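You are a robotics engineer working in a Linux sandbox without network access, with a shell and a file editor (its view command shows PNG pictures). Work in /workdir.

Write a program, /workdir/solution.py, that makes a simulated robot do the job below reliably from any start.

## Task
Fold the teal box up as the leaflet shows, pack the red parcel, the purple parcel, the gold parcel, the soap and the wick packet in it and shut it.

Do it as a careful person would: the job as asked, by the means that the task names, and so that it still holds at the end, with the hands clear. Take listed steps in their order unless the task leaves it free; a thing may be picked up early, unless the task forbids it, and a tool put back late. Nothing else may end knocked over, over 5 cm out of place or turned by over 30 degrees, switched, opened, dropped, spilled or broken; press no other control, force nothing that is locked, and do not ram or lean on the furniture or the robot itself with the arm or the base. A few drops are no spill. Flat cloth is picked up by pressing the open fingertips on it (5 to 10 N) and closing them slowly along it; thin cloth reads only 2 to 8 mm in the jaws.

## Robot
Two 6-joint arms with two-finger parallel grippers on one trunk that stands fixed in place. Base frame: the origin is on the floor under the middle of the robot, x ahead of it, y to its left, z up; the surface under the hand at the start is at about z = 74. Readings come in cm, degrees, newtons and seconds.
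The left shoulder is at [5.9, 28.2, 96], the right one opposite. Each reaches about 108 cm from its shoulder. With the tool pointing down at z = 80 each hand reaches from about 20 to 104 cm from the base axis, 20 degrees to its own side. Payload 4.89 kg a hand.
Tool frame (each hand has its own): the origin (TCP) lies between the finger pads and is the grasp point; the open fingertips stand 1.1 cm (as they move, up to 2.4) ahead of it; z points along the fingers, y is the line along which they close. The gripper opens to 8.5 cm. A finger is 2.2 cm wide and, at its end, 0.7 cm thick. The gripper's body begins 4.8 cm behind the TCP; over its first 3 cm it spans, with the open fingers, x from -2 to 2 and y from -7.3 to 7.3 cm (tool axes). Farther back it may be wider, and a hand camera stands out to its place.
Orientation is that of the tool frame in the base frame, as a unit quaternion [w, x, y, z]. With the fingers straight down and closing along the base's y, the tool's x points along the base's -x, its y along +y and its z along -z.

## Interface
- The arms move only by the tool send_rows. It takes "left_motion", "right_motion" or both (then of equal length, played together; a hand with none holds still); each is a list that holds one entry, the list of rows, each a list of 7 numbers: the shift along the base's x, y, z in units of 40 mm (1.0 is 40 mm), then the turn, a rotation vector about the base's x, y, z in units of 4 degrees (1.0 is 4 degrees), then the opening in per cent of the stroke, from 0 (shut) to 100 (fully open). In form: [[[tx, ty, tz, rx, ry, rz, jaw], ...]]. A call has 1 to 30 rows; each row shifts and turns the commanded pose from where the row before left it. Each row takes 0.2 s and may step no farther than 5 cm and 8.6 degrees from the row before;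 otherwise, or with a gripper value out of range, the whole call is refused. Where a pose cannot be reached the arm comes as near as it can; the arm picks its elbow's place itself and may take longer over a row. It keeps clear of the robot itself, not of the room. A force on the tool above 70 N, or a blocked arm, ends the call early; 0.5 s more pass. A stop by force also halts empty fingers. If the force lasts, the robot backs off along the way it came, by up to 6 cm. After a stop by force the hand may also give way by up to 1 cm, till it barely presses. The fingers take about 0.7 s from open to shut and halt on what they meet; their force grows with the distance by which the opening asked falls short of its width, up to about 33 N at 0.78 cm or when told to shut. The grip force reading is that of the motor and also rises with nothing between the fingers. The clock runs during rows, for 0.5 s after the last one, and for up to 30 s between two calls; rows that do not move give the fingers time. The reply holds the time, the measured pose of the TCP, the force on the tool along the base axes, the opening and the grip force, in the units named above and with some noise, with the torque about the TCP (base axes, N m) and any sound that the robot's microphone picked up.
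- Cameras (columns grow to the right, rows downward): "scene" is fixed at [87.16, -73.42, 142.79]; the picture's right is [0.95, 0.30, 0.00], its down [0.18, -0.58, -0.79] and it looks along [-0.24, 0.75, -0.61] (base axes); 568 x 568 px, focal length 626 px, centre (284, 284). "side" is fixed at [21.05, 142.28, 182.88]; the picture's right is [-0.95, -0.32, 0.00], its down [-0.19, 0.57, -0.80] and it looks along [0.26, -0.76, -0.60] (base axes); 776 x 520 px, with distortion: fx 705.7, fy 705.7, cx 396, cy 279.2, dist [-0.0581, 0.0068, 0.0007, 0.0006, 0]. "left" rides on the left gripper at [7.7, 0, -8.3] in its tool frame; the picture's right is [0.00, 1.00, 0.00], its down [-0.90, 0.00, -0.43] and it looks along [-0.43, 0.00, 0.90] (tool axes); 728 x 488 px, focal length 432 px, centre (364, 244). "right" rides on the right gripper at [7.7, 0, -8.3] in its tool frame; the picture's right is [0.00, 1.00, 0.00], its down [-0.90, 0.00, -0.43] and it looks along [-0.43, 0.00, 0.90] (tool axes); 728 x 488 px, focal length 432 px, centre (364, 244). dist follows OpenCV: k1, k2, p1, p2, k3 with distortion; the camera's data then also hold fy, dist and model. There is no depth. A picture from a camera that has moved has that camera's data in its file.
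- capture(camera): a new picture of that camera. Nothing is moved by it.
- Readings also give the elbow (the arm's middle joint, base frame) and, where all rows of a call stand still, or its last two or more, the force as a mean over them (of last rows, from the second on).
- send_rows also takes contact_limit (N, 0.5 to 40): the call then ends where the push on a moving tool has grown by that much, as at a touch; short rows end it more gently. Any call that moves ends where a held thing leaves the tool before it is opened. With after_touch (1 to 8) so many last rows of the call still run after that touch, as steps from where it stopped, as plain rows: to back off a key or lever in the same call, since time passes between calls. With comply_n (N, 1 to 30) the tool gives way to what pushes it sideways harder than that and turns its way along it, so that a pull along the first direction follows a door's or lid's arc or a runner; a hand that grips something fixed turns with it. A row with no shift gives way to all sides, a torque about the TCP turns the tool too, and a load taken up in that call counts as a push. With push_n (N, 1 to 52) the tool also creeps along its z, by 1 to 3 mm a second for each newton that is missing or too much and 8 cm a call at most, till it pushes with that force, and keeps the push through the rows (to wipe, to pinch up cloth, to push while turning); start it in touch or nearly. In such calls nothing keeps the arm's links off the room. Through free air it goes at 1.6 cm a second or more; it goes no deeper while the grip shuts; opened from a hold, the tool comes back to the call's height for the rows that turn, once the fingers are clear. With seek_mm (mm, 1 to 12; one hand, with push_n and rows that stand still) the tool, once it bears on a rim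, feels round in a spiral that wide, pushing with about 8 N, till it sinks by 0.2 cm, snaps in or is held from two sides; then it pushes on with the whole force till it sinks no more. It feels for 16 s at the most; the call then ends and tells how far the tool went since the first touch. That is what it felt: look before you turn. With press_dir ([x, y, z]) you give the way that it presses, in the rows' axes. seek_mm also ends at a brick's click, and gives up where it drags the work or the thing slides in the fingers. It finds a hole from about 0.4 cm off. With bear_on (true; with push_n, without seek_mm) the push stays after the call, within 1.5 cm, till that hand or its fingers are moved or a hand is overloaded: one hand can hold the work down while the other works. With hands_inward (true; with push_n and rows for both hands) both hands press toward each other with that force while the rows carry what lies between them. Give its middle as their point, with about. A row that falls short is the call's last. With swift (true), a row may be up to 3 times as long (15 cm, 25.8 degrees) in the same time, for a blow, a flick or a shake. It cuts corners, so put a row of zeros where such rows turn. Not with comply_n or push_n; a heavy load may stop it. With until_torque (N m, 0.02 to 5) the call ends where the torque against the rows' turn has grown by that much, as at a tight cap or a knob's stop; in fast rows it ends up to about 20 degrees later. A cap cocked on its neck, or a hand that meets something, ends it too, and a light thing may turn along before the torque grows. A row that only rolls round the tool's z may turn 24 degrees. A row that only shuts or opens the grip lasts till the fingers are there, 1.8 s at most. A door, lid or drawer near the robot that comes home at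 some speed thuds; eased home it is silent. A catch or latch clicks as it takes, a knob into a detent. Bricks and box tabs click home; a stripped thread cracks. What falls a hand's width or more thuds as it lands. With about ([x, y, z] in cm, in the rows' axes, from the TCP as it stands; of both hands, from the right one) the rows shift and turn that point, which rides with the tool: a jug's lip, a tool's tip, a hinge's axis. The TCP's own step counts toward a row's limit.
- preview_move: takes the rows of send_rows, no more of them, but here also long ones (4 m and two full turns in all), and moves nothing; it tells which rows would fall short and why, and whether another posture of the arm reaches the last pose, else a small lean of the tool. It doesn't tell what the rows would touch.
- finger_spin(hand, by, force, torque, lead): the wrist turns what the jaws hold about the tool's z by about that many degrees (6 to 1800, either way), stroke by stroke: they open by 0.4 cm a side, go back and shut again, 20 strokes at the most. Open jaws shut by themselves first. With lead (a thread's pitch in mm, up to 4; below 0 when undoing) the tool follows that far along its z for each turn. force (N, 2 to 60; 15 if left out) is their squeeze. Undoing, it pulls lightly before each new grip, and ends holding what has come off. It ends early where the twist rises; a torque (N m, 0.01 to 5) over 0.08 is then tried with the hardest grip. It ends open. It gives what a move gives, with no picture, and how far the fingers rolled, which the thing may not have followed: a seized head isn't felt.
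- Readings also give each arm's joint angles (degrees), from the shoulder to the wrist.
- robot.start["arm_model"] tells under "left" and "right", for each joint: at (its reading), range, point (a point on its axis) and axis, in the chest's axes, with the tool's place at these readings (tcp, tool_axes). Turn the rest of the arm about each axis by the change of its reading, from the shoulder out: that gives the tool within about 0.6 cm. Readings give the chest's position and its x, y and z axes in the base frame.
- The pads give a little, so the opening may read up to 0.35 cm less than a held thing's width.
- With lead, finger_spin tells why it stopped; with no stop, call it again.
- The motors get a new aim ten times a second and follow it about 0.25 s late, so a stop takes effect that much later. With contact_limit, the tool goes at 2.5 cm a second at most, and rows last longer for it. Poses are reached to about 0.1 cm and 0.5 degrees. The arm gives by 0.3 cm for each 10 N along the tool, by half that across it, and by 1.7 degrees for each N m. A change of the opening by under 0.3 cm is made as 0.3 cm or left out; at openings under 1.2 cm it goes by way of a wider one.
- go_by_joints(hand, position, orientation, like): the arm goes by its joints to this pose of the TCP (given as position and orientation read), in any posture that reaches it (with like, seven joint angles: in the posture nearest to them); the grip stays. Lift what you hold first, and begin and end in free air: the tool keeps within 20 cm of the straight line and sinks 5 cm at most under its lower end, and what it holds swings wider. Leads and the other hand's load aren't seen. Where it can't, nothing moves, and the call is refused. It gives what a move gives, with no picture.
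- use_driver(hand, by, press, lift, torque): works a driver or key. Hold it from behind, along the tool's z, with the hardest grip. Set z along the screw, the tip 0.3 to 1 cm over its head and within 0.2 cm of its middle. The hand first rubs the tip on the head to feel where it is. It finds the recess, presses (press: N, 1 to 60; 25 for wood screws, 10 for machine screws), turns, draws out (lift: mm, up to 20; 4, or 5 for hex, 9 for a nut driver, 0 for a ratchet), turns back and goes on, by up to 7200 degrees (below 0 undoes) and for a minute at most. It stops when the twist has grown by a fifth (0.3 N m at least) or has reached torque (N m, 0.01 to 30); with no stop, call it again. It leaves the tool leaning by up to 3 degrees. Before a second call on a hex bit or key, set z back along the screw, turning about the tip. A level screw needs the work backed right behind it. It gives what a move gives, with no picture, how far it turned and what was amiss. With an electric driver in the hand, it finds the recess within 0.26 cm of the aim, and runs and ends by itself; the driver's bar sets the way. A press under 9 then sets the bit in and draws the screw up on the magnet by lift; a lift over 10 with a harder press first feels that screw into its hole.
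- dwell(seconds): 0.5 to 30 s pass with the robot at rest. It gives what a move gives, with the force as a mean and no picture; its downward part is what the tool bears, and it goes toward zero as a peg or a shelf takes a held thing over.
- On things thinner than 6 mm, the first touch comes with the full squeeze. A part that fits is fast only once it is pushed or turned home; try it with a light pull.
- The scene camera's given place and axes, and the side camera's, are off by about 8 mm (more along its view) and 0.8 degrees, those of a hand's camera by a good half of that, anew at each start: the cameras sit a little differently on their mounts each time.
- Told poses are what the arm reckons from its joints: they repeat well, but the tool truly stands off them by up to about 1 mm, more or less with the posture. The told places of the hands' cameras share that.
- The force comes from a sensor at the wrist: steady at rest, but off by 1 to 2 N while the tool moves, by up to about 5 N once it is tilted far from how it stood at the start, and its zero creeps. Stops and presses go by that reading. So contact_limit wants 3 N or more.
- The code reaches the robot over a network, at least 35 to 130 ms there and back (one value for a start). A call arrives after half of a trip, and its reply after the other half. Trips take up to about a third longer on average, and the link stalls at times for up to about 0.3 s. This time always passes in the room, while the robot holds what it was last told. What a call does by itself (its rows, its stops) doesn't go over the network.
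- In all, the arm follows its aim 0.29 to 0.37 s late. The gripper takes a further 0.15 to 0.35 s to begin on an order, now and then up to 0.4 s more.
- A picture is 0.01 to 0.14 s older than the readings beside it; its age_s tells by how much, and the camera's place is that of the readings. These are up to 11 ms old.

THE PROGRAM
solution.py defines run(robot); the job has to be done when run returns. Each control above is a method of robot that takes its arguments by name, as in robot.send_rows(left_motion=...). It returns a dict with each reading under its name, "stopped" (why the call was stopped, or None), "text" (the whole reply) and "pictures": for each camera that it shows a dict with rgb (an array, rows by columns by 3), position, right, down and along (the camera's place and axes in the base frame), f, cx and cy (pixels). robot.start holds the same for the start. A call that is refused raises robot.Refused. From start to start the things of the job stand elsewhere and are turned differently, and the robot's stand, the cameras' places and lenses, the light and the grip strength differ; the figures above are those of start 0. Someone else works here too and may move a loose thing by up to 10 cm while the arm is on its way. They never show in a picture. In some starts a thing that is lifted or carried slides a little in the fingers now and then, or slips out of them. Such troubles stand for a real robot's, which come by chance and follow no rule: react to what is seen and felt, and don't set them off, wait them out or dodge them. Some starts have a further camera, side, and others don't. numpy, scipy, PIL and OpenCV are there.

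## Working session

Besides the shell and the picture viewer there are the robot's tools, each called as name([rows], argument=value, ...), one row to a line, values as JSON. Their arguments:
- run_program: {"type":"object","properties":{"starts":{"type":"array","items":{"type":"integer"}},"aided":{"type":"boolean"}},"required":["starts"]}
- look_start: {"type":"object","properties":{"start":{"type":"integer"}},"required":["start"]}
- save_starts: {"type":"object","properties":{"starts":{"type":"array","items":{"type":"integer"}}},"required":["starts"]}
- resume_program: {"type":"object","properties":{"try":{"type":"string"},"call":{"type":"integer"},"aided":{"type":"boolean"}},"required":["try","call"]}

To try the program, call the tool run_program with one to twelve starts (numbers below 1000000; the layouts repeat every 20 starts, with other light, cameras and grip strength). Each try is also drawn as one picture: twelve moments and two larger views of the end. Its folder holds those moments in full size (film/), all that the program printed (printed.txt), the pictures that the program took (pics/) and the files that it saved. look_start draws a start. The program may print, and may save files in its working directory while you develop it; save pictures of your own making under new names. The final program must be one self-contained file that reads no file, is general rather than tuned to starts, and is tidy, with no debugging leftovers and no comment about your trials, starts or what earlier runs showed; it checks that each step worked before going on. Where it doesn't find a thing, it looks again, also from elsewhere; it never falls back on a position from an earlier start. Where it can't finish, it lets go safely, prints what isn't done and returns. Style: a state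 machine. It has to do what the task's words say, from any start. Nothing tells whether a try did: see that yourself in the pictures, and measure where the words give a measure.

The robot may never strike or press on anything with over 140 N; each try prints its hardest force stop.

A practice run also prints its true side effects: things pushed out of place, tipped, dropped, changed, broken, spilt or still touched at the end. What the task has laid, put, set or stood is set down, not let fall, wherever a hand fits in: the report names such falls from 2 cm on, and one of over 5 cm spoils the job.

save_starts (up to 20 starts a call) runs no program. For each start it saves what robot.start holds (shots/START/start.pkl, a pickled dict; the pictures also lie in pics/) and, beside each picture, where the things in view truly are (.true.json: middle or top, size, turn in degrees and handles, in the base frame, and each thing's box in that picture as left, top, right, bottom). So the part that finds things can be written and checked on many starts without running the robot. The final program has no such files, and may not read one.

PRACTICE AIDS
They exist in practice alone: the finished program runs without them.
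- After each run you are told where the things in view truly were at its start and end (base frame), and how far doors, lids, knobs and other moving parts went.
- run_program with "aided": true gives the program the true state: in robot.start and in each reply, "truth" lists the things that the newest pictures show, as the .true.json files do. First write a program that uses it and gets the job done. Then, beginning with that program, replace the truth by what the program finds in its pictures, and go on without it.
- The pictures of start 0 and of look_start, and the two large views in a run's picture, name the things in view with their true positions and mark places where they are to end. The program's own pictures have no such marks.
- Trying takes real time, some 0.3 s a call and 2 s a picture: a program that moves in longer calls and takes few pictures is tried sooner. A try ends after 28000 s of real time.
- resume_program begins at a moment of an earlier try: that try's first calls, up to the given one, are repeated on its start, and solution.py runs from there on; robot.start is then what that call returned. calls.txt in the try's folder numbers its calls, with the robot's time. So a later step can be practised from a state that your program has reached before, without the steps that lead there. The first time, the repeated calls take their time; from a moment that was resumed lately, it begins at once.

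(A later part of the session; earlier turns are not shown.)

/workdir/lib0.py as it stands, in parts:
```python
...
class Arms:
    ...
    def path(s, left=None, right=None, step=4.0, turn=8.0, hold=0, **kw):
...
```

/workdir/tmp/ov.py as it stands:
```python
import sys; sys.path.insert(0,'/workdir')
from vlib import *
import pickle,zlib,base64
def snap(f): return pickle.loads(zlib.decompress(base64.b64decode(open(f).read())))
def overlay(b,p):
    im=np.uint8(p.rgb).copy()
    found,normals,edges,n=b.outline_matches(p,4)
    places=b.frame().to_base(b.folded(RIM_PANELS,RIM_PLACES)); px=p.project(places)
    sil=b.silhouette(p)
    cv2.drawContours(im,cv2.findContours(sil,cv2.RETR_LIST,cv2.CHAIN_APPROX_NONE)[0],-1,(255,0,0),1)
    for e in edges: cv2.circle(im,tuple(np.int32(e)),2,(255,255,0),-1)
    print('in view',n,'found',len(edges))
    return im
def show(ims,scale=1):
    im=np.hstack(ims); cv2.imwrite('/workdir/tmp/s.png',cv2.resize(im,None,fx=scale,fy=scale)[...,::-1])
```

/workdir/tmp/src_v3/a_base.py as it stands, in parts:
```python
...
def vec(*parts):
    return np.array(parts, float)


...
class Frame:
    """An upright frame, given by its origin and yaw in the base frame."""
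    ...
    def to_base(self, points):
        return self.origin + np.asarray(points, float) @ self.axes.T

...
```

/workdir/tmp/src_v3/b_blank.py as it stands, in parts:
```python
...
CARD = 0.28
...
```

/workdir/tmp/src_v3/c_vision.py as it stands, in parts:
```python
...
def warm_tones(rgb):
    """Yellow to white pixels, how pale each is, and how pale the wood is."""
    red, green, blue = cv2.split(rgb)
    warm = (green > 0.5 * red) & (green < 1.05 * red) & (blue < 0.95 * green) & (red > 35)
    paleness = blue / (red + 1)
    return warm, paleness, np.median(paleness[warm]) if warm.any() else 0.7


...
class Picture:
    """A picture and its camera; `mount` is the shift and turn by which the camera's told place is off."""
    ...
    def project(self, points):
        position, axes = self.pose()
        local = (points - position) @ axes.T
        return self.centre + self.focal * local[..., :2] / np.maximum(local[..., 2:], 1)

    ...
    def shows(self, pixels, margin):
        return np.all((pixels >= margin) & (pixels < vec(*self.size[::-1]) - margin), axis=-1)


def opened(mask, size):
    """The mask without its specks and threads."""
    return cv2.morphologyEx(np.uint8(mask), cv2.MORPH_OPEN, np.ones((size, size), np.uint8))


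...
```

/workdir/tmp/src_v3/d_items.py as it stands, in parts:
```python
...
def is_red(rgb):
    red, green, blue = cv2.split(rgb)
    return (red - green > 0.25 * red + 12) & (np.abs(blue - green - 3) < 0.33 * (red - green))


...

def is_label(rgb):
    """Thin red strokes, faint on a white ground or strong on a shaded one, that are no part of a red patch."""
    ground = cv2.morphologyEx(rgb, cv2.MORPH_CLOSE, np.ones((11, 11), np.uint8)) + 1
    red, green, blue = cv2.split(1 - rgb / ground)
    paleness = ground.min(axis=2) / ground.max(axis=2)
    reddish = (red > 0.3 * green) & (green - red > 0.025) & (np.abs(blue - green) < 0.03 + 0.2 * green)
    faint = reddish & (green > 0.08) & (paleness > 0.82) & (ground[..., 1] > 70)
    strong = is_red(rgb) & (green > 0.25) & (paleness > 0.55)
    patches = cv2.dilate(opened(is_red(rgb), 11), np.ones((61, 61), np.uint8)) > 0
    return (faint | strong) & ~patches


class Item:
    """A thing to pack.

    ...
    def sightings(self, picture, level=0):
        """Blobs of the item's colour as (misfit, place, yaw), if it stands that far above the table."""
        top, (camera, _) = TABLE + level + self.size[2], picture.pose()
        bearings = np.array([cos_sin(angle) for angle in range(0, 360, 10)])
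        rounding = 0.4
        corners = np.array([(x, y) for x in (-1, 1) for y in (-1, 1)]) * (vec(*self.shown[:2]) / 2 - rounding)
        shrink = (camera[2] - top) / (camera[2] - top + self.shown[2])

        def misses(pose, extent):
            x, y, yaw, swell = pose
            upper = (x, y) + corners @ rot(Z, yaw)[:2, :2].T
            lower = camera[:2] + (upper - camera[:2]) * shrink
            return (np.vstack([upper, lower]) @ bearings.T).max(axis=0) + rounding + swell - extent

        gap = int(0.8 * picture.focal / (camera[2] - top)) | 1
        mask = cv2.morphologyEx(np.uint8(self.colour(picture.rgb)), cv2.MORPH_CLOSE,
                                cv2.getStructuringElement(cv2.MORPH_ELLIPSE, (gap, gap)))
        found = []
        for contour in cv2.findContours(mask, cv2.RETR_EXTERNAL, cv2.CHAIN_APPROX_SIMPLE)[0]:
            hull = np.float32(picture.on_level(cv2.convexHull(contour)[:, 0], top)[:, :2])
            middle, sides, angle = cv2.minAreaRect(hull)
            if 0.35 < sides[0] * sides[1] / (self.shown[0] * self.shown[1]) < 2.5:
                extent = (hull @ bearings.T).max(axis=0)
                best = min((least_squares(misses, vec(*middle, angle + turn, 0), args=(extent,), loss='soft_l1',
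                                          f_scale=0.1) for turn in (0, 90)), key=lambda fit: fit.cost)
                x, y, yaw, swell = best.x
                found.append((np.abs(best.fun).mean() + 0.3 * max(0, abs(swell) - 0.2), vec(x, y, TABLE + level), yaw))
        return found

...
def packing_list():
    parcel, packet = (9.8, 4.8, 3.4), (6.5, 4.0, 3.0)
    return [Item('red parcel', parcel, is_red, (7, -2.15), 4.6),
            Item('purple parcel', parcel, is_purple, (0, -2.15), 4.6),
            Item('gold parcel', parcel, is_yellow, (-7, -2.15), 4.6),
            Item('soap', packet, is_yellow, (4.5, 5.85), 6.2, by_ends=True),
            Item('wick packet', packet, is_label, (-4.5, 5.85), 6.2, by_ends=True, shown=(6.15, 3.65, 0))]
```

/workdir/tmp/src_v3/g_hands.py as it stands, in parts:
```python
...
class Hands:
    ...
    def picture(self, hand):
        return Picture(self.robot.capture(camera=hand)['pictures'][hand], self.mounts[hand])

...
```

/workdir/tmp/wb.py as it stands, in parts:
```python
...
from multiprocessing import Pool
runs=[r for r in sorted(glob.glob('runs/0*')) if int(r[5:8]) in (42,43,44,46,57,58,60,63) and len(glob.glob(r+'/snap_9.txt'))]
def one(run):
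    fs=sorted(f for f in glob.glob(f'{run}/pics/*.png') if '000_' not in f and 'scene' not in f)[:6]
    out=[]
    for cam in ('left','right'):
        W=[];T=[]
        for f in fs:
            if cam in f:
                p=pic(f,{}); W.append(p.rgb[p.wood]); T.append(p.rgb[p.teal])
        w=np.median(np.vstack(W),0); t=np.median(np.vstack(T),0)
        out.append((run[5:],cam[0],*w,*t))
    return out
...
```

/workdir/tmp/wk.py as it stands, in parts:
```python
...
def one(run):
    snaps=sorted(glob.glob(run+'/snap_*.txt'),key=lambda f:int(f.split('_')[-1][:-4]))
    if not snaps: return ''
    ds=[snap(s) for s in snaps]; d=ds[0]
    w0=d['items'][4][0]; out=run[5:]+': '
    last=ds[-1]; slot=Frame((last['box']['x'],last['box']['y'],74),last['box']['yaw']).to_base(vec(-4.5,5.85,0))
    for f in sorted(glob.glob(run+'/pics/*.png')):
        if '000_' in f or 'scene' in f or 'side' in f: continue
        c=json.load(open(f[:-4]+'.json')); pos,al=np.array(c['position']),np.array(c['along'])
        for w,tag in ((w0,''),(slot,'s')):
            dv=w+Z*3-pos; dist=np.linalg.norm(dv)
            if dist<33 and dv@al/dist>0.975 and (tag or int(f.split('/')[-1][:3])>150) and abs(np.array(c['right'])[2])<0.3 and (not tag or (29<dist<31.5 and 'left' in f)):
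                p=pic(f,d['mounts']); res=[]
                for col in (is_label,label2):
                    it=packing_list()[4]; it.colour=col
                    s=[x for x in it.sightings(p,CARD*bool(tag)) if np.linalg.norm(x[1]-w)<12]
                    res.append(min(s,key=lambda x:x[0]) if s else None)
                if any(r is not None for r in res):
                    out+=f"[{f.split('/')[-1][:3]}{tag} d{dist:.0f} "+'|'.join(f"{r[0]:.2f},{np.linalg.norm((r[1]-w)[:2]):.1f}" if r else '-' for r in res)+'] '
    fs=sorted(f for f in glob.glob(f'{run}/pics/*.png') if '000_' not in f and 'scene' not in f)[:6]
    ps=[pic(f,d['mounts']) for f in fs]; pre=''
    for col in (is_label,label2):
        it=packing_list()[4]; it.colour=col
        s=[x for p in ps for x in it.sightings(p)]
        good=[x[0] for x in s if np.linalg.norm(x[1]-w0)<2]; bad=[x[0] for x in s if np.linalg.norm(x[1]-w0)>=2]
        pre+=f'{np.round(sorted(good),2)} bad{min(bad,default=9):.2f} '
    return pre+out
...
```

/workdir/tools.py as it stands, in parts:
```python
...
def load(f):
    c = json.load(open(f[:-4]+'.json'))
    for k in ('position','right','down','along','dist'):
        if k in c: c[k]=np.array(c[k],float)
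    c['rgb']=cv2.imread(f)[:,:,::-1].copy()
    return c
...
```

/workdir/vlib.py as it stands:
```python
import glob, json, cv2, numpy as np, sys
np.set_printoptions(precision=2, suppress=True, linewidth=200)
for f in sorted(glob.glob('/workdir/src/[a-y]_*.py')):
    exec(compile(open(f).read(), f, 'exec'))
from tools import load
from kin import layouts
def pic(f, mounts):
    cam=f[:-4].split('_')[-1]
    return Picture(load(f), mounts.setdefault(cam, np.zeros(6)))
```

```bash
cd /workdir && ls runs/063_start133/pics | grep -c true; python3 -c "
import json;print({k:(v if k!='truth' else '...') for k,v in json.load(open('runs/063_start133/pics/280_left.json')).items()})"; cat > tmp/reg_build.py <<'EOF'
"""collect (picture file, mount, item index, level, place, kind) cases from finished runs"""
import sys; sys.path.insert(0,'/workdir/tmp')
from ov import *
cases=[]
for run in sorted(glob.glob('runs/0*')):
    if int(run[5:8])<43 or not glob.glob(run+'/snap_9.txt'): continue
    snaps=sorted(glob.glob(run+'/snap_*.txt'),key=lambda f:int(f.split('_')[-1][:-4])); ds=[snap(s) for s in snaps]
    caps=[int(l.split()[0]) for l in open(run+'/calls.txt') if 'capture' in l]
    fs=sorted((f for f in glob.glob(run+'/pics/*.png') if '/000_' not in f),key=lambda f:int(f.split('/')[-1].split('_')[0]))
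    if len(fs)!=len(caps): print('skip',run,len(fs),len(caps)); continue
    names=[i.name for i in packing_list()]
    for k in range(5): cases.append((tuple(fs[:6]),ds[0]['mounts'],k,0,ds[0]['items'][k][0],'survey'))
    for d,e in zip(ds,ds[1:]):
        if d['state']!='pack' or len(e['waiting'])!=len(d['waiting'])-1: continue
        k=names.index(d['waiting'][0]); mine=[f for f,c in zip(fs,caps) if d['n']<c<=e['n'] and 'scene' not in f]
        if len(mine)!=3: continue
        cases+=[((mine[0],),d['mounts'],k,0,d['items'][k][0],'far'),((mine[1],),d['mounts'],k,0,d['items'][k][0],'near'),((mine[2],),d['mounts'],k,CARD,e['items'][k][0],'slot')]
cases.append((('runs/063_start133/pics/280_left.png',),snap('runs/063_start133/snap_9.txt')['mounts'],4,CARD,Frame((65.6,-6.1,74),3.3).to_base(vec(-4.5,6,0)),'slot'))
pickle.dump(cases,open('tmp/cases.pkl','wb')); print(len(cases))
EOF
python3 tmp/reg_build.py; cat > tmp/reg.py <<'EOF'
"""reg.py ITEMS [gr gb bright]: item sightings on stored cases, under a further colour cast"""
import sys; sys.path.insert(0,'/workdir/tmp')
from ov import *
from multiprocessing import Pool
import os
if os.environ.get('X'): exec(open(os.environ['X']).read())
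cases=[c for c in pickle.load(open('tmp/cases.pkl','rb')) if str(c[2]) in sys.argv[1]]
G=np.array([float(sys.argv[2]),1,float(sys.argv[3])])*float(sys.argv[4]) if sys.argv[2:] else np.ones(3)
def one(c):
    fs,mounts,k,level,place,kind=c; it=packing_list()[k]; good,bad=[],[]
    for f in fs:
        d=load(f); d['rgb']=np.where(d['rgb']>=254,255,np.clip(d['rgb']*G,0,255)); p=Picture(d,mounts[f[:-4].split('_')[-1]])
        for m,pl,y in it.sightings(p,level):
            e=np.linalg.norm((pl-place)[:2])
            if e<(1.0 if kind=='slot' else 2): good.append(m)
            elif kind=='survey' or e<14: bad.append(m)
    return min(good,default=9),min(bad,default=9)
with Pool(os.cpu_count()) as P: R=P.map(one,cases)
for k in sorted(set(c[2] for c in cases)):
    out=packing_list()[k].name[:4]
    for kind in ('survey','far','near','slot'):
        r=np.array([x for x,c in zip(R,cases) if c[2]==k and c[5]==kind]); lim=0.2 if kind=='survey' else 0.3
        out+=f' | {kind} n{len(r)} miss{np.sum(r[:,0]>lim)} p90 {np.percentile(r[:,0],90):.2f} wrong{np.sum((r[:,1]<r[:,0])&(r[:,1]<0.45))} bad{r[:,1].min():.2f}'
    print(out)
if os.environ.get('V'):
    for x,c in zip(R,cases):
        if x[0]>(0.2 if c[5]=='survey' else 0.25) or x[1]<0.3: print(c[2],c[5],c[0][0][5:],np.round(x,2))
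EOF
time V=1 python3 tmp/reg.py 01234; nproc
```

```text
0
{'position': [61.74, -8.29, 102.52], 'right': [-0.9972, -0.0744, 0.0022], 'down': [-0.0662, 0.8999, 0.431], 'along': [-0.034, 0.4296, -0.9024], 'f': 432.5, 'cx': 364.0, 'cy': 244.0, 'age_s': 0.089}
531
red  | survey n31 miss0 p90 0.06 wrong0 bad0.57 | far n26 miss0 p90 0.05 wrong0 bad9.00 | near n26 miss0 p90 0.06 wrong0 bad9.00 | slot n26 miss0 p90 0.06 wrong0 bad9.00
purp | survey n31 miss0 p90 0.09 wrong0 bad1.07 | far n24 miss1 p90 0.05 wrong1 bad0.10 | near n24 miss1 p90 0.08 wrong1 bad0.10 | slot n24 miss0 p90 0.06 wrong0 bad9.00
gold | survey n31 miss0 p90 0.06 wrong0 bad0.67 | far n26 miss0 p90 0.05 wrong0 bad9.00 | near n26 miss0 p90 0.06 wrong0 bad9.00 | slot n26 miss0 p90 0.06 wrong0 bad9.00
soap | survey n31 miss0 p90 0.03 wrong0 bad0.25 | far n26 miss1 p90 0.05 wrong1 bad0.03 | near n26 miss1 p90 0.04 wrong1 bad0.03 | slot n26 miss0 p90 0.07 wrong1 bad0.07
wick | survey n31 miss0 p90 0.04 wrong0 bad0.44 | far n23 miss0 p90 0.03 wrong0 bad9.00 | near n23 miss0 p90 0.06 wrong0 bad0.53 | slot n24 miss1 p90 0.12 wrong0 bad9.00
3 slot 044_start50/pics/233_right.png [0.07 0.08]
3 survey 046_start60/pics/002_left.png [0.03 0.27]
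3 slot 057_start85/pics/231_right.png [0.09 0.1 ]
3 slot 057_start88/pics/219_right.png [0.06 0.08]
3 slot 058_start92/pics/226_right.png [0.05 0.08]
3 slot 058_start93/pics/232_right.png [0.06 0.07]
3 slot 058_start94/pics/219_right.png [0.05 0.17]
3 survey 060_start100/pics/002_left.png [0.02 0.25]
1 far 060_start100/pics/204_right.png [9.  0.1]
1 near 060_start100/pics/206_right.png [9.  0.1]
3 slot 060_start118/pics/239_right.png [0.08 0.1 ]
3 survey 063_start122/pics/002_left.png [0.03 0.29]
3 far 063_start122/pics/233_right.png [0.27 9.  ]
3 slot 063_start122/pics/244_right.png [0.06 0.08]
3 far 063_start124/pics/241_right.png [9.   0.03]
3 near 063_start124/pics/243_right.png [9.   0.03]
3 slot 063_start133/pics/262_right.png [0.09 0.07]
4 slot 063_start133/pics/280_left.png [9 9]
2
real	0m54.846s
user	1m37.763s
sys	0m6.533s
```

```bash
cd /workdir && python3 - <<'EOF'
p='src/d_items.py'; s=open(p).read()
def rep(a,b):
    global s
    assert s.count(a)==1,(s.count(a),a)
    s=s.replace(a,b)
rep("""            if 0.35 < sides[0] * sides[1] / (self.shown[0] * self.shown[1]) < 2.5:
""","""            if picture.shows(contour, 2).all() and 0.35 < sides[0] * sides[1] / (self.shown[0] * self.shown[1]) < 2.5:
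""")
open(p,'w').write(s)
open('tmp/x1.py','w').write('''
def is_label(rgb):
    ground = cv2.morphologyEx(rgb, cv2.MORPH_CLOSE, np.ones((11, 11), np.uint8)) + 1
    red, green, blue = cv2.split(1 - rgb / ground)
    warm, _, wood = warm_tones(rgb)
    cast = np.median(rgb[warm] / rgb[warm][:, 1:2], axis=0) / (1.11, 1, 0.79) if warm.sum() > 2000 else 1
    even = ground / cast
    paleness = even.min(axis=2) / even.max(axis=2)
    reddish = (red > 0.3 * green) & (green - red > 0.025) & (np.abs(blue - green) < 0.03 + 0.2 * green)
    faint = reddish & (green > 0.08) & (paleness > 0.78) & (ground[..., 1] > 70)
    strong = is_red(np.float32(rgb / cast)) & (green > 0.25) & (paleness > 0.55)
    patches = cv2.dilate(opened(is_red(rgb), 11), np.ones((61, 61), np.uint8)) > 0
    return (faint | strong) & ~patches
''')
EOF
for g in "1 1 1" "1.07 0.93 1" "0.93 1.07 1"; do echo "-- $g"; python3 tmp/reg.py 4 $g; X=tmp/x1.py V=1 python3 tmp/reg.py 4 $g; done
```

```text
-- 1 1 1
wick | survey n31 miss2 p90 0.06 wrong0 bad0.44 | far n23 miss0 p90 0.03 wrong0 bad9.00 | near n23 miss0 p90 0.06 wrong0 bad9.00 | slot n24 miss1 p90 0.12 wrong0 bad9.00
wick | survey n31 miss2 p90 0.06 wrong0 bad0.44 | far n23 miss0 p90 0.03 wrong0 bad9.00 | near n23 miss0 p90 0.06 wrong0 bad9.00 | slot n24 miss1 p90 0.12 wrong0 bad9.00
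4 survey 060_start107/pics/002_left.png [0.2 9. ]
4 survey 063_start124/pics/002_left.png [0.32 6.27]
4 slot 063_start133/pics/280_left.png [9 9]
-- 1.07 0.93 1
wick | survey n31 miss7 p90 0.38 wrong0 bad0.34 | far n23 miss3 p90 0.40 wrong0 bad9.00 | near n23 miss2 p90 0.26 wrong0 bad9.00 | slot n24 miss19 p90 9.00 wrong0 bad0.45
wick | survey n31 miss7 p90 0.38 wrong0 bad0.34 | far n23 miss3 p90 0.40 wrong0 bad9.00 | near n23 miss2 p90 0.26 wrong0 bad9.00 | slot n24 miss19 p90 9.00 wrong0 bad0.45
4 survey 044_start50/pics/002_left.png [0.32 9.  ]
4 near 044_start50/pics/238_left.png [0.26 9.  ]
4 slot 044_start50/pics/248_left.png [9 9]
4 slot 044_start55/pics/247_left.png [0.41 9.  ]
4 slot 046_start60/pics/320_left.png [0.41 9.  ]
4 slot 046_start64/pics/291_left.png [9.  0.5]
4 far 057_start83/pics/228_left.png [0.29 9.  ]
4 slot 057_start83/pics/240_left.png [9 9]
4 far 057_start85/pics/234_left.png [0.25 9.  ]
4 slot 057_start85/pics/246_left.png [0.41 9.  ]
4 survey 057_start88/pics/002_left.png [0.43 9.  ]
4 slot 057_start88/pics/234_left.png [9 9]
4 slot 057_start91/pics/243_left.png [9.   0.49]
4 slot 058_start93/pics/247_left.png [0.34 9.  ]
4 slot 058_start94/pics/234_left.png [9 9]
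4 slot 058_start96/pics/242_left.png [9.   0.53]
4 slot 058_start99/pics/232_left.png [9.   0.57]
4 survey 060_start100/pics/002_left.png [9.   0.54]
4 far 060_start100/pics/266_left.png [0.42 9.  ]
4 slot 060_start100/pics/277_left.png [0.41 9.  ]
4 survey 060_start107/pics/002_left.png [0.38 9.  ]
4 far 060_start107/pics/252_left.png [0.57 9.  ]
4 near 060_start107/pics/254_left.png [0.39 9.  ]
4 slot 060_start107/pics/264_left.png [9 9]
4 slot 063_start122/pics/263_left.png [9 9]
4 survey 063_start124/pics/002_left.png [0.21 9.  ]
4 slot 063_start124/pics/290_left.png [9.   0.52]
4 slot 063_start126/pics/255_left.png [9.   0.45]
4 survey 063_start127/pics/002_left.png [0.36 9.  ]
4 far 063_start127/pics/258_left.png [9 9]
4 near 063_start127/pics/260_left.png [0.4 9. ]
4 slot 063_start127/pics/270_left.png [9 9]
4 survey 063_start133/pics/002_left.png [9 9]
4 slot 063_start133/pics/280_left.png [9 9]
-- 0.93 1.07 1
wick | survey n31 miss4 p90 0.21 wrong1 bad0.19 | far n23 miss0 p90 0.15 wrong0 bad9.00 | near n23 miss0 p90 0.16 wrong0 bad9.00 | slot n24 miss0 p90 0.12 wrong0 bad9.00
wick | survey n31 miss4 p90 0.21 wrong1 bad0.19 | far n23 miss0 p90 0.15 wrong0 bad9.00 | near n23 miss0 p90 0.16 wrong0 bad9.00 | slot n24 miss0 p90 0.12 wrong0 bad9.00
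4 survey 044_start50/pics/002_left.png [0.21 7.88]
4 survey 057_start91/pics/002_left.png [0.2  0.19]
4 survey 063_start124/pics/002_left.png [0.36 9.  ]
4 survey 063_start126/pics/002_left.png [ 0.41 10.07]
4 survey 063_start139/pics/002_left.png [0.38 9.  ]
```

```bash
cd /workdir && sed -i "s|if os.environ.get('X'): exec(open(os.environ\['X'\]).read())|import vlib\nif os.environ.get('X'): exec(open(os.environ['X']).read(), vars(vlib))|" tmp/reg.py && for g in "1 1 1" "1.07 0.93 1" "0.93 1.07 1" "1 1 1.2" "1 1 0.75"; do echo "-- $g"; X=tmp/x1.py V=1 python3 tmp/reg.py 4 $g | head -8; done
```

```text
-- 1 1 1
wick | survey n31 miss1 p90 0.09 wrong0 bad0.44 | far n23 miss0 p90 0.10 wrong0 bad9.00 | near n23 miss0 p90 0.05 wrong0 bad9.00 | slot n24 miss0 p90 0.13 wrong0 bad9.00
4 survey 063_start124/pics/002_left.png [0.32 9.  ]
-- 1.07 0.93 1
wick | survey n31 miss0 p90 0.07 wrong0 bad0.47 | far n23 miss0 p90 0.12 wrong0 bad9.00 | near n23 miss0 p90 0.07 wrong0 bad9.00 | slot n24 miss3 p90 6.36 wrong1 bad0.44
4 slot 044_start50/pics/248_left.png [9 9]
4 slot 046_start64/pics/291_left.png [9.   0.44]
4 slot 063_start122/pics/263_left.png [9 9]
-- 0.93 1.07 1
wick | survey n31 miss3 p90 0.17 wrong0 bad0.23 | far n23 miss0 p90 0.11 wrong0 bad9.00 | near n23 miss0 p90 0.05 wrong0 bad9.00 | slot n24 miss0 p90 0.14 wrong0 bad9.00
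4 survey 057_start91/pics/002_left.png [0.03 0.23]
4 survey 063_start124/pics/002_left.png [0.36 9.  ]
4 survey 063_start126/pics/002_left.png [0.41 8.67]
4 survey 063_start139/pics/002_left.png [0.38 9.  ]
-- 1 1 1.2
wick | survey n31 miss4 p90 0.30 wrong0 bad0.24 | far n23 miss0 p90 0.13 wrong0 bad9.00 | near n23 miss0 p90 0.09 wrong0 bad9.00 | slot n24 miss1 p90 0.17 wrong0 bad9.00
4 survey 058_start111/pics/002_left.png [0.02 0.24]
4 survey 060_start107/pics/002_left.png [9.   7.34]
4 survey 060_start118/pics/002_left.png [0.33 9.17]
4 far 060_start119/pics/243_left.png [0.28 9.  ]
4 slot 060_start119/pics/255_left.png [0.31 9.  ]
4 survey 063_start124/pics/002_left.png [0.3 9. ]
4 survey 063_start126/pics/002_left.png [0.41 9.  ]
-- 1 1 0.75
wick | survey n31 miss9 p90 0.35 wrong0 bad0.21 | far n23 miss3 p90 0.32 wrong0 bad9.00 | near n23 miss0 p90 0.13 wrong0 bad9.00 | slot n24 miss2 p90 0.20 wrong0 bad0.51
4 survey 044_start47/pics/002_left.png [0.2  0.21]
4 far 044_start50/pics/236_left.png [0.56 9.  ]
4 survey 044_start55/pics/002_left.png [9 9]
4 survey 046_start60/pics/002_left.png [0.44 0.59]
4 survey 046_start64/pics/002_left.png [0.25 9.  ]
4 far 057_start88/pics/222_left.png [0.26 9.  ]
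4 far 057_start91/pics/231_left.png [0.56 9.  ]
```

```bash
cd /workdir && cat > tmp/w2.py <<'EOF'
import sys; sys.path.insert(0,'/workdir/tmp')
from ov import *
import vlib
cases=[c for c in pickle.load(open('tmp/cases.pkl','rb')) if c[2]==4]
tiles=[];stats={}
for fs,mounts,k,level,place,kind in cases:
    for f in fs:
        p=Picture(load(f),mounts[f[:-4].split('_')[-1]]); px=p.project(place+Z*3)
        dist=np.linalg.norm(p.position-place-Z*3); r=int(432*4.5/dist)
        if not p.shows(px,r) or (place+Z*3-p.position)@p.axes[2]<5: continue
        x,y=np.int32(px); crop=p.rgb[y-r:y+r,x-r:x+r]
        q=max(2,int(r/3)); core=p.rgb[y-q:y+q,x-q:x+q].reshape(-1,3); o=np.argsort(core[:,1]); g=core[o[-len(o)//5:]].mean(0); st=core[o[:len(o)//12+1]].mean(0)
        w=np.median(p.rgb[p.wood],0); t=np.median(p.rgb[p.teal],0) if p.teal.sum()>2000 else w*np.nan
        if g[1]<35 or g[2]/g[0]<0.5: continue
        stats.setdefault(kind,[]).append([g[1],g[1]/w[1],g[0]/g[1]/(w[0]/w[1]),g[2]/g[1]/(w[2]/w[1]),*(1-st/g),dist])
        tiles.append((g[1]/w[1],g[1],kind,cv2.resize(np.uint8(crop),(110,110)),f))
for k,v in stats.items(): print(k,len(v)); print(np.percentile(v,[0,10,50,90,100],axis=0))
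T=sorted(tiles,key=lambda t:t[1]); T=T[:24]+T[24:-24:len(T[24:-24])//12][:12]+T[-24:]
cv2.imwrite('tmp/s.png',np.vstack([np.hstack([t[3] for t in T[i:i+12]]) for i in range(0,60,12)])[...,::-1])
EOF
python3 tmp/w2.py
```

```text
survey 74
[[175.24   1.04   0.84   1.18   0.13   0.25   0.24  31.99]
 [216.05   1.19   0.88   1.2    0.18   0.31   0.32  38.93]
 [244.15   1.36   0.91   1.23   0.28   0.42   0.42  48.39]
 [254.03   1.51   0.93   1.31   0.39   0.54   0.54  54.61]
 [254.63   1.65   0.96   1.33   0.91   0.92   0.93  62.95]]
far 23
[[211.72   1.07   0.86   1.21   0.21   0.41   0.41  25.32]
 [228.71   1.2    0.89   1.21   0.23   0.48   0.49  25.35]
 [246.79   1.35   0.9    1.24   0.37   0.59   0.57  25.4 ]
 [254.74   1.49   0.92   1.29   0.44   0.66   0.66  25.46]
 [254.84   1.67   0.94   1.31   0.47   0.7    0.69  25.46]]
near 23
[[178.57   1.08   0.87   1.17   0.42   0.66   0.66  14.33]
 [187.88   1.14   0.89   1.18   0.47   0.76   0.76  14.36]
 [226.86   1.27   0.9    1.2    0.59   0.81   0.83  14.48]
 [254.21   1.44   0.93   1.26   0.68   0.87   0.88  14.58]
 [254.76   1.47   0.94   1.28   0.72   0.88   0.89  14.65]]
slot 24
[[180.41   0.98   0.9    1.14   0.35   0.49   0.49  26.12]
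 [185.8    1.01   0.91   1.17   0.38   0.54   0.55  26.25]
 [222.41   1.12   0.92   1.18   0.47   0.65   0.66  26.32]
 [250.98   1.21   0.93   1.21   0.57   0.76   0.77  26.48]
 [254.07   1.28   0.98   1.23   0.57   0.76   0.78  26.74]]
```

View /workdir/tmp/s.png

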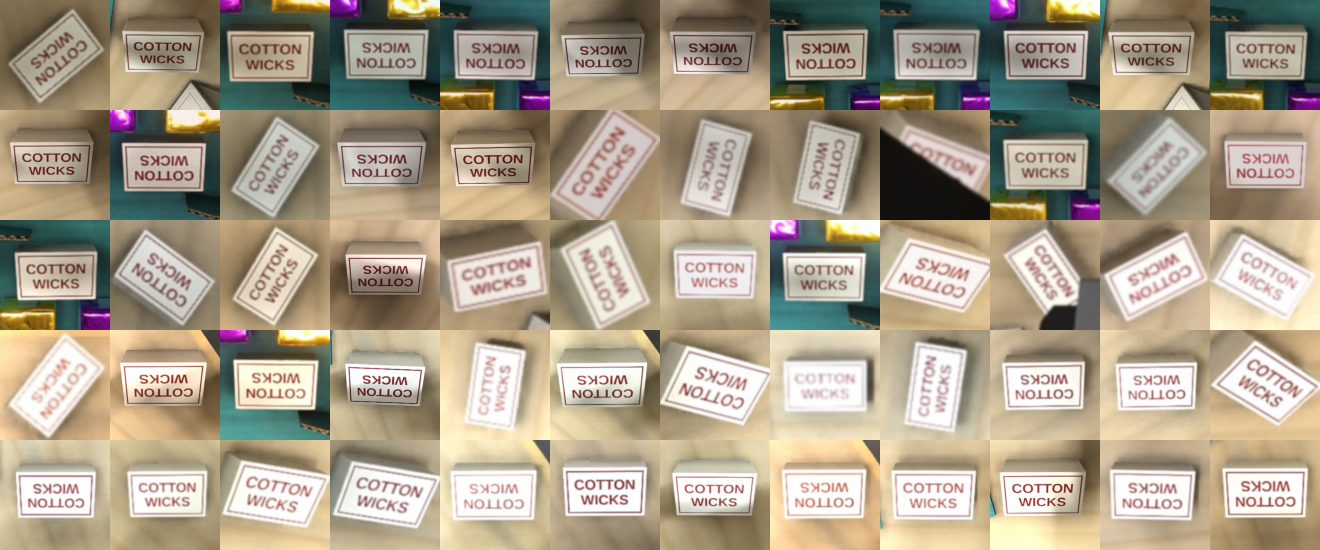

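```bash
cd /workdir && sed -i "s|np.where(d\['rgb'\]>=254,255,np.clip(d\['rgb'\]\*G,0,255))|np.clip(d['rgb']*G,0,255)|" tmp/reg.py && for g in "1.06 0.94 1" "0.94 1.06 1" "1.06 1.06 0.94" "0.94 0.94 1.03" "1 1 0.7" "1 1 1.15"; do echo "-- $g"; X=tmp/x1.py python3 tmp/reg.py 01234 $g | sed 's/ n[0-9]* / /g; s/wrong0 //g; s/bad9.00//g'; done
```

```text
-- 1.06 0.94 1
red  | survey miss0 p90 0.06 wrong1 bad0.07 | far miss0 p90 0.05 bad0.74 | near miss1 p90 0.09 bad0.89 | slot miss0 p90 0.06 
purp | survey miss0 p90 0.14  | far miss1 p90 0.06 wrong1 bad0.10 | near miss1 p90 0.09 wrong1 bad0.10 | slot miss0 p90 0.06 
gold | survey miss0 p90 0.05 bad0.60 | far miss0 p90 0.05  | near miss0 p90 0.06  | slot miss0 p90 0.06 bad2.46
soap | survey miss0 p90 0.03 bad0.25 | far miss1 p90 0.05 wrong1 bad0.03 | near miss1 p90 0.04 wrong1 bad0.03 | slot miss0 p90 0.08 
wick | survey miss0 p90 0.07 bad0.39 | far miss0 p90 0.11  | near miss0 p90 0.07  | slot miss3 p90 6.36 wrong1 bad0.44
-- 0.94 1.06 1
red  | survey miss0 p90 0.06  | far miss0 p90 0.05  | near miss0 p90 0.06  | slot miss0 p90 0.06 
purp | survey miss0 p90 0.07 bad1.19 | far miss1 p90 0.05 wrong1 bad0.10 | near miss1 p90 0.08 wrong1 bad0.10 | slot miss0 p90 0.06 
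gold | survey miss0 p90 0.06 bad0.67 | far miss0 p90 0.05  | near miss0 p90 0.06  | slot miss0 p90 0.07 
soap | survey miss0 p90 0.03 bad0.25 | far miss2 p90 0.10 wrong1 bad0.03 | near miss1 p90 0.04 wrong1 bad0.03 | slot miss0 p90 0.08 
wick | survey miss1 p90 0.09 bad0.23 | far miss0 p90 0.10  | near miss0 p90 0.05  | slot miss0 p90 0.14 
-- 1.06 1.06 0.94
red  | survey miss0 p90 0.05 wrong1 bad0.05 | far miss0 p90 0.05 bad0.81 | near miss0 p90 0.08  | slot miss0 p90 0.06 
purp | survey miss0 p90 0.08  | far miss1 p90 0.05 wrong1 bad0.10 | near miss1 p90 0.08 wrong1 bad0.10 | slot miss0 p90 0.06 
gold | survey miss0 p90 0.06 bad0.67 | far miss0 p90 0.05  | near miss0 p90 0.06  | slot miss0 p90 0.06 
soap | survey miss0 p90 0.03 bad0.25 | far miss1 p90 0.05 wrong1 bad0.03 | near miss1 p90 0.04 wrong1 bad0.03 | slot miss0 p90 0.08 
wick | survey miss1 p90 0.09 bad0.46 | far miss0 p90 0.10  | near miss0 p90 0.05  | slot miss0 p90 0.14 
-- 0.94 0.94 1.03
red  | survey miss0 p90 0.06 bad1.01 | far miss0 p90 0.06  | near miss0 p90 0.07 bad0.94 | slot miss0 p90 0.06 
purp | survey miss0 p90 0.10  | far miss1 p90 0.05 wrong1 bad0.10 | near miss1 p90 0.08 wrong1 bad0.10 | slot miss0 p90 0.06 
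gold | survey miss0 p90 0.06 bad0.65 | far miss0 p90 0.05  | near miss0 p90 0.06  | slot miss0 p90 0.07 
soap | survey miss0 p90 0.03 bad0.25 | far miss1 p90 0.05 wrong1 bad0.03 | near miss1 p90 0.04 wrong1 bad0.03 | slot miss0 p90 0.08 
wick | survey miss1 p90 0.12 bad0.44 | far miss0 p90 0.10  | near miss0 p90 0.05  | slot miss0 p90 0.14 
-- 1 1 0.7
red  | survey miss0 p90 0.07 bad1.05 | far miss0 p90 0.05  | near miss0 p90 0.06 bad0.95 | slot miss0 p90 0.06 
purp | survey miss0 p90 0.09  | far miss1 p90 0.05 wrong1 bad0.10 | near miss1 p90 0.08 wrong1 bad0.10 | slot miss0 p90 0.06 
gold | survey miss0 p90 0.06 bad0.67 | far miss0 p90 0.05  | near miss0 p90 0.06  | slot miss0 p90 0.06 
soap | survey miss0 p90 0.03 bad0.25 | far miss1 p90 0.05 wrong1 bad0.03 | near miss1 p90 0.04 wrong1 bad0.03 | slot miss0 p90 0.10 
wick | survey miss2 p90 0.09 bad0.44 | far miss0 p90 0.11  | near miss0 p90 0.06  | slot miss0 p90 0.11 
-- 1 1 1.15
red  | survey miss0 p90 0.06 bad0.62 | far miss0 p90 0.05 bad0.87 | near miss0 p90 0.06 bad0.90 | slot miss0 p90 0.06 
purp | survey miss0 p90 0.09  | far miss1 p90 0.05 wrong1 bad0.10 | near miss1 p90 0.08 wrong1 bad0.10 | slot miss0 p90 0.06 
gold | survey miss0 p90 0.05 bad0.58 | far miss0 p90 0.05  | near miss0 p90 0.06  | slot miss0 p90 0.07 
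soap | survey miss0 p90 0.04 bad0.25 | far miss1 p90 0.12 wrong1 bad0.03 | near miss1 p90 0.04 wrong1 bad0.03 | slot miss0 p90 0.07 
wick | survey miss3 p90 0.18 bad0.44 | far miss0 p90 0.13  | near miss0 p90 0.08  | slot miss1 p90 0.18 
```

```bash
cd /workdir && cat >> tmp/reg.py <<'EOF'
if os.environ.get('S'):
    tiles=[]
    for x,c in zip(R,cases):
        fs,mounts,k,level,place,kind=c; it=packing_list()[k]
        if (x[1]<0.47 and kind=='survey') or (x[0]>0.3 and kind!='survey'):
            for f in fs:
                d=load(f); d['rgb']=np.clip(d['rgb']*G,0,255); p=Picture(d,mounts[f[:-4].split('_')[-1]])
                spots=[(m,pl) for m,pl,y in it.sightings(p,level) if m<0.47 and np.linalg.norm((pl-place)[:2])>2] if kind=='survey' else [(x[0],place)]
                for m,pl in spots:
                    u,v=np.int32(p.project(pl+Z*3)); im=np.uint8(p.rgb); mk=im.copy(); mk[it.colour(p.rgb)]=(0,255,0)
                    t=np.vstack([np.pad(i,((110,110),(110,110),(0,0)))[max(0,v):max(0,v)+220,max(0,u):max(0,u)+220] for i in (im,mk)])
                    t=cv2.resize(t,(180,360)); cv2.putText(t,f'{it.name[:4]} {m:.2f} {f.split("/")[1][9:]}',(2,14),0,0.5,(255,255,0),1); tiles.append(t); print(f,it.name,round(m,2),pl)
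    if tiles: cv2.imwrite('tmp/s.png',np.hstack(tiles[:9])[...,::-1])
EOF
S=1 X=tmp/x1.py python3 tmp/reg.py 04 1.06 0.94 1 | tail -n +3; cp tmp/s.png tmp/s1.png;  S=1 X=tmp/x1.py python3 tmp/reg.py 3 | tail -n +2; python3 -c "
import cv2,numpy as np
a,b=cv2.imread('tmp/s1.png'),cv2.imread('tmp/s.png'); W=max(a.shape[1],b.shape[1])
cv2.imwrite('tmp/s.png',np.vstack([np.pad(i,((0,0),(0,W-i.shape[1]),(0,0))) for i in (a,b)]))"
```

```text
runs/044_start50/pics/248_left.png wick packet 9 [62.71 -1.69 74.28]
runs/046_start64/pics/003_right.png red parcel 0.19 [ 74.57 -48.2   74.  ]
runs/046_start64/pics/291_left.png wick packet 9 [ 62.67 -11.62  74.28]
runs/057_start85/pics/003_right.png wick packet 0.39 [ 65.86 -38.9   74.  ]
runs/058_start96/pics/172_right.png red parcel 0.61 [ 53.54 -52.64  74.  ]
runs/060_start100/pics/007_right.png red parcel 0.18 [ 81.25 -25.64  74.  ]
runs/060_start100/pics/010_right.png red parcel 0.07 [ 81.29 -25.41  74.  ]
runs/063_start122/pics/263_left.png wick packet 9 [ 58.   -20.41  74.28]
runs/063_start124/pics/003_right.png red parcel 0.14 [ 74.79 -48.15  74.  ]
runs/046_start60/pics/009_left.png soap 0.27 [55.82 43.13 74.  ]
runs/060_start100/pics/009_left.png soap 0.25 [56.11 43.46 74.  ]
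runs/063_start124/pics/241_right.png soap 9 [ 76.87 -26.76  74.  ]
runs/063_start124/pics/243_right.png soap 9 [ 76.87 -26.76  74.  ]
```

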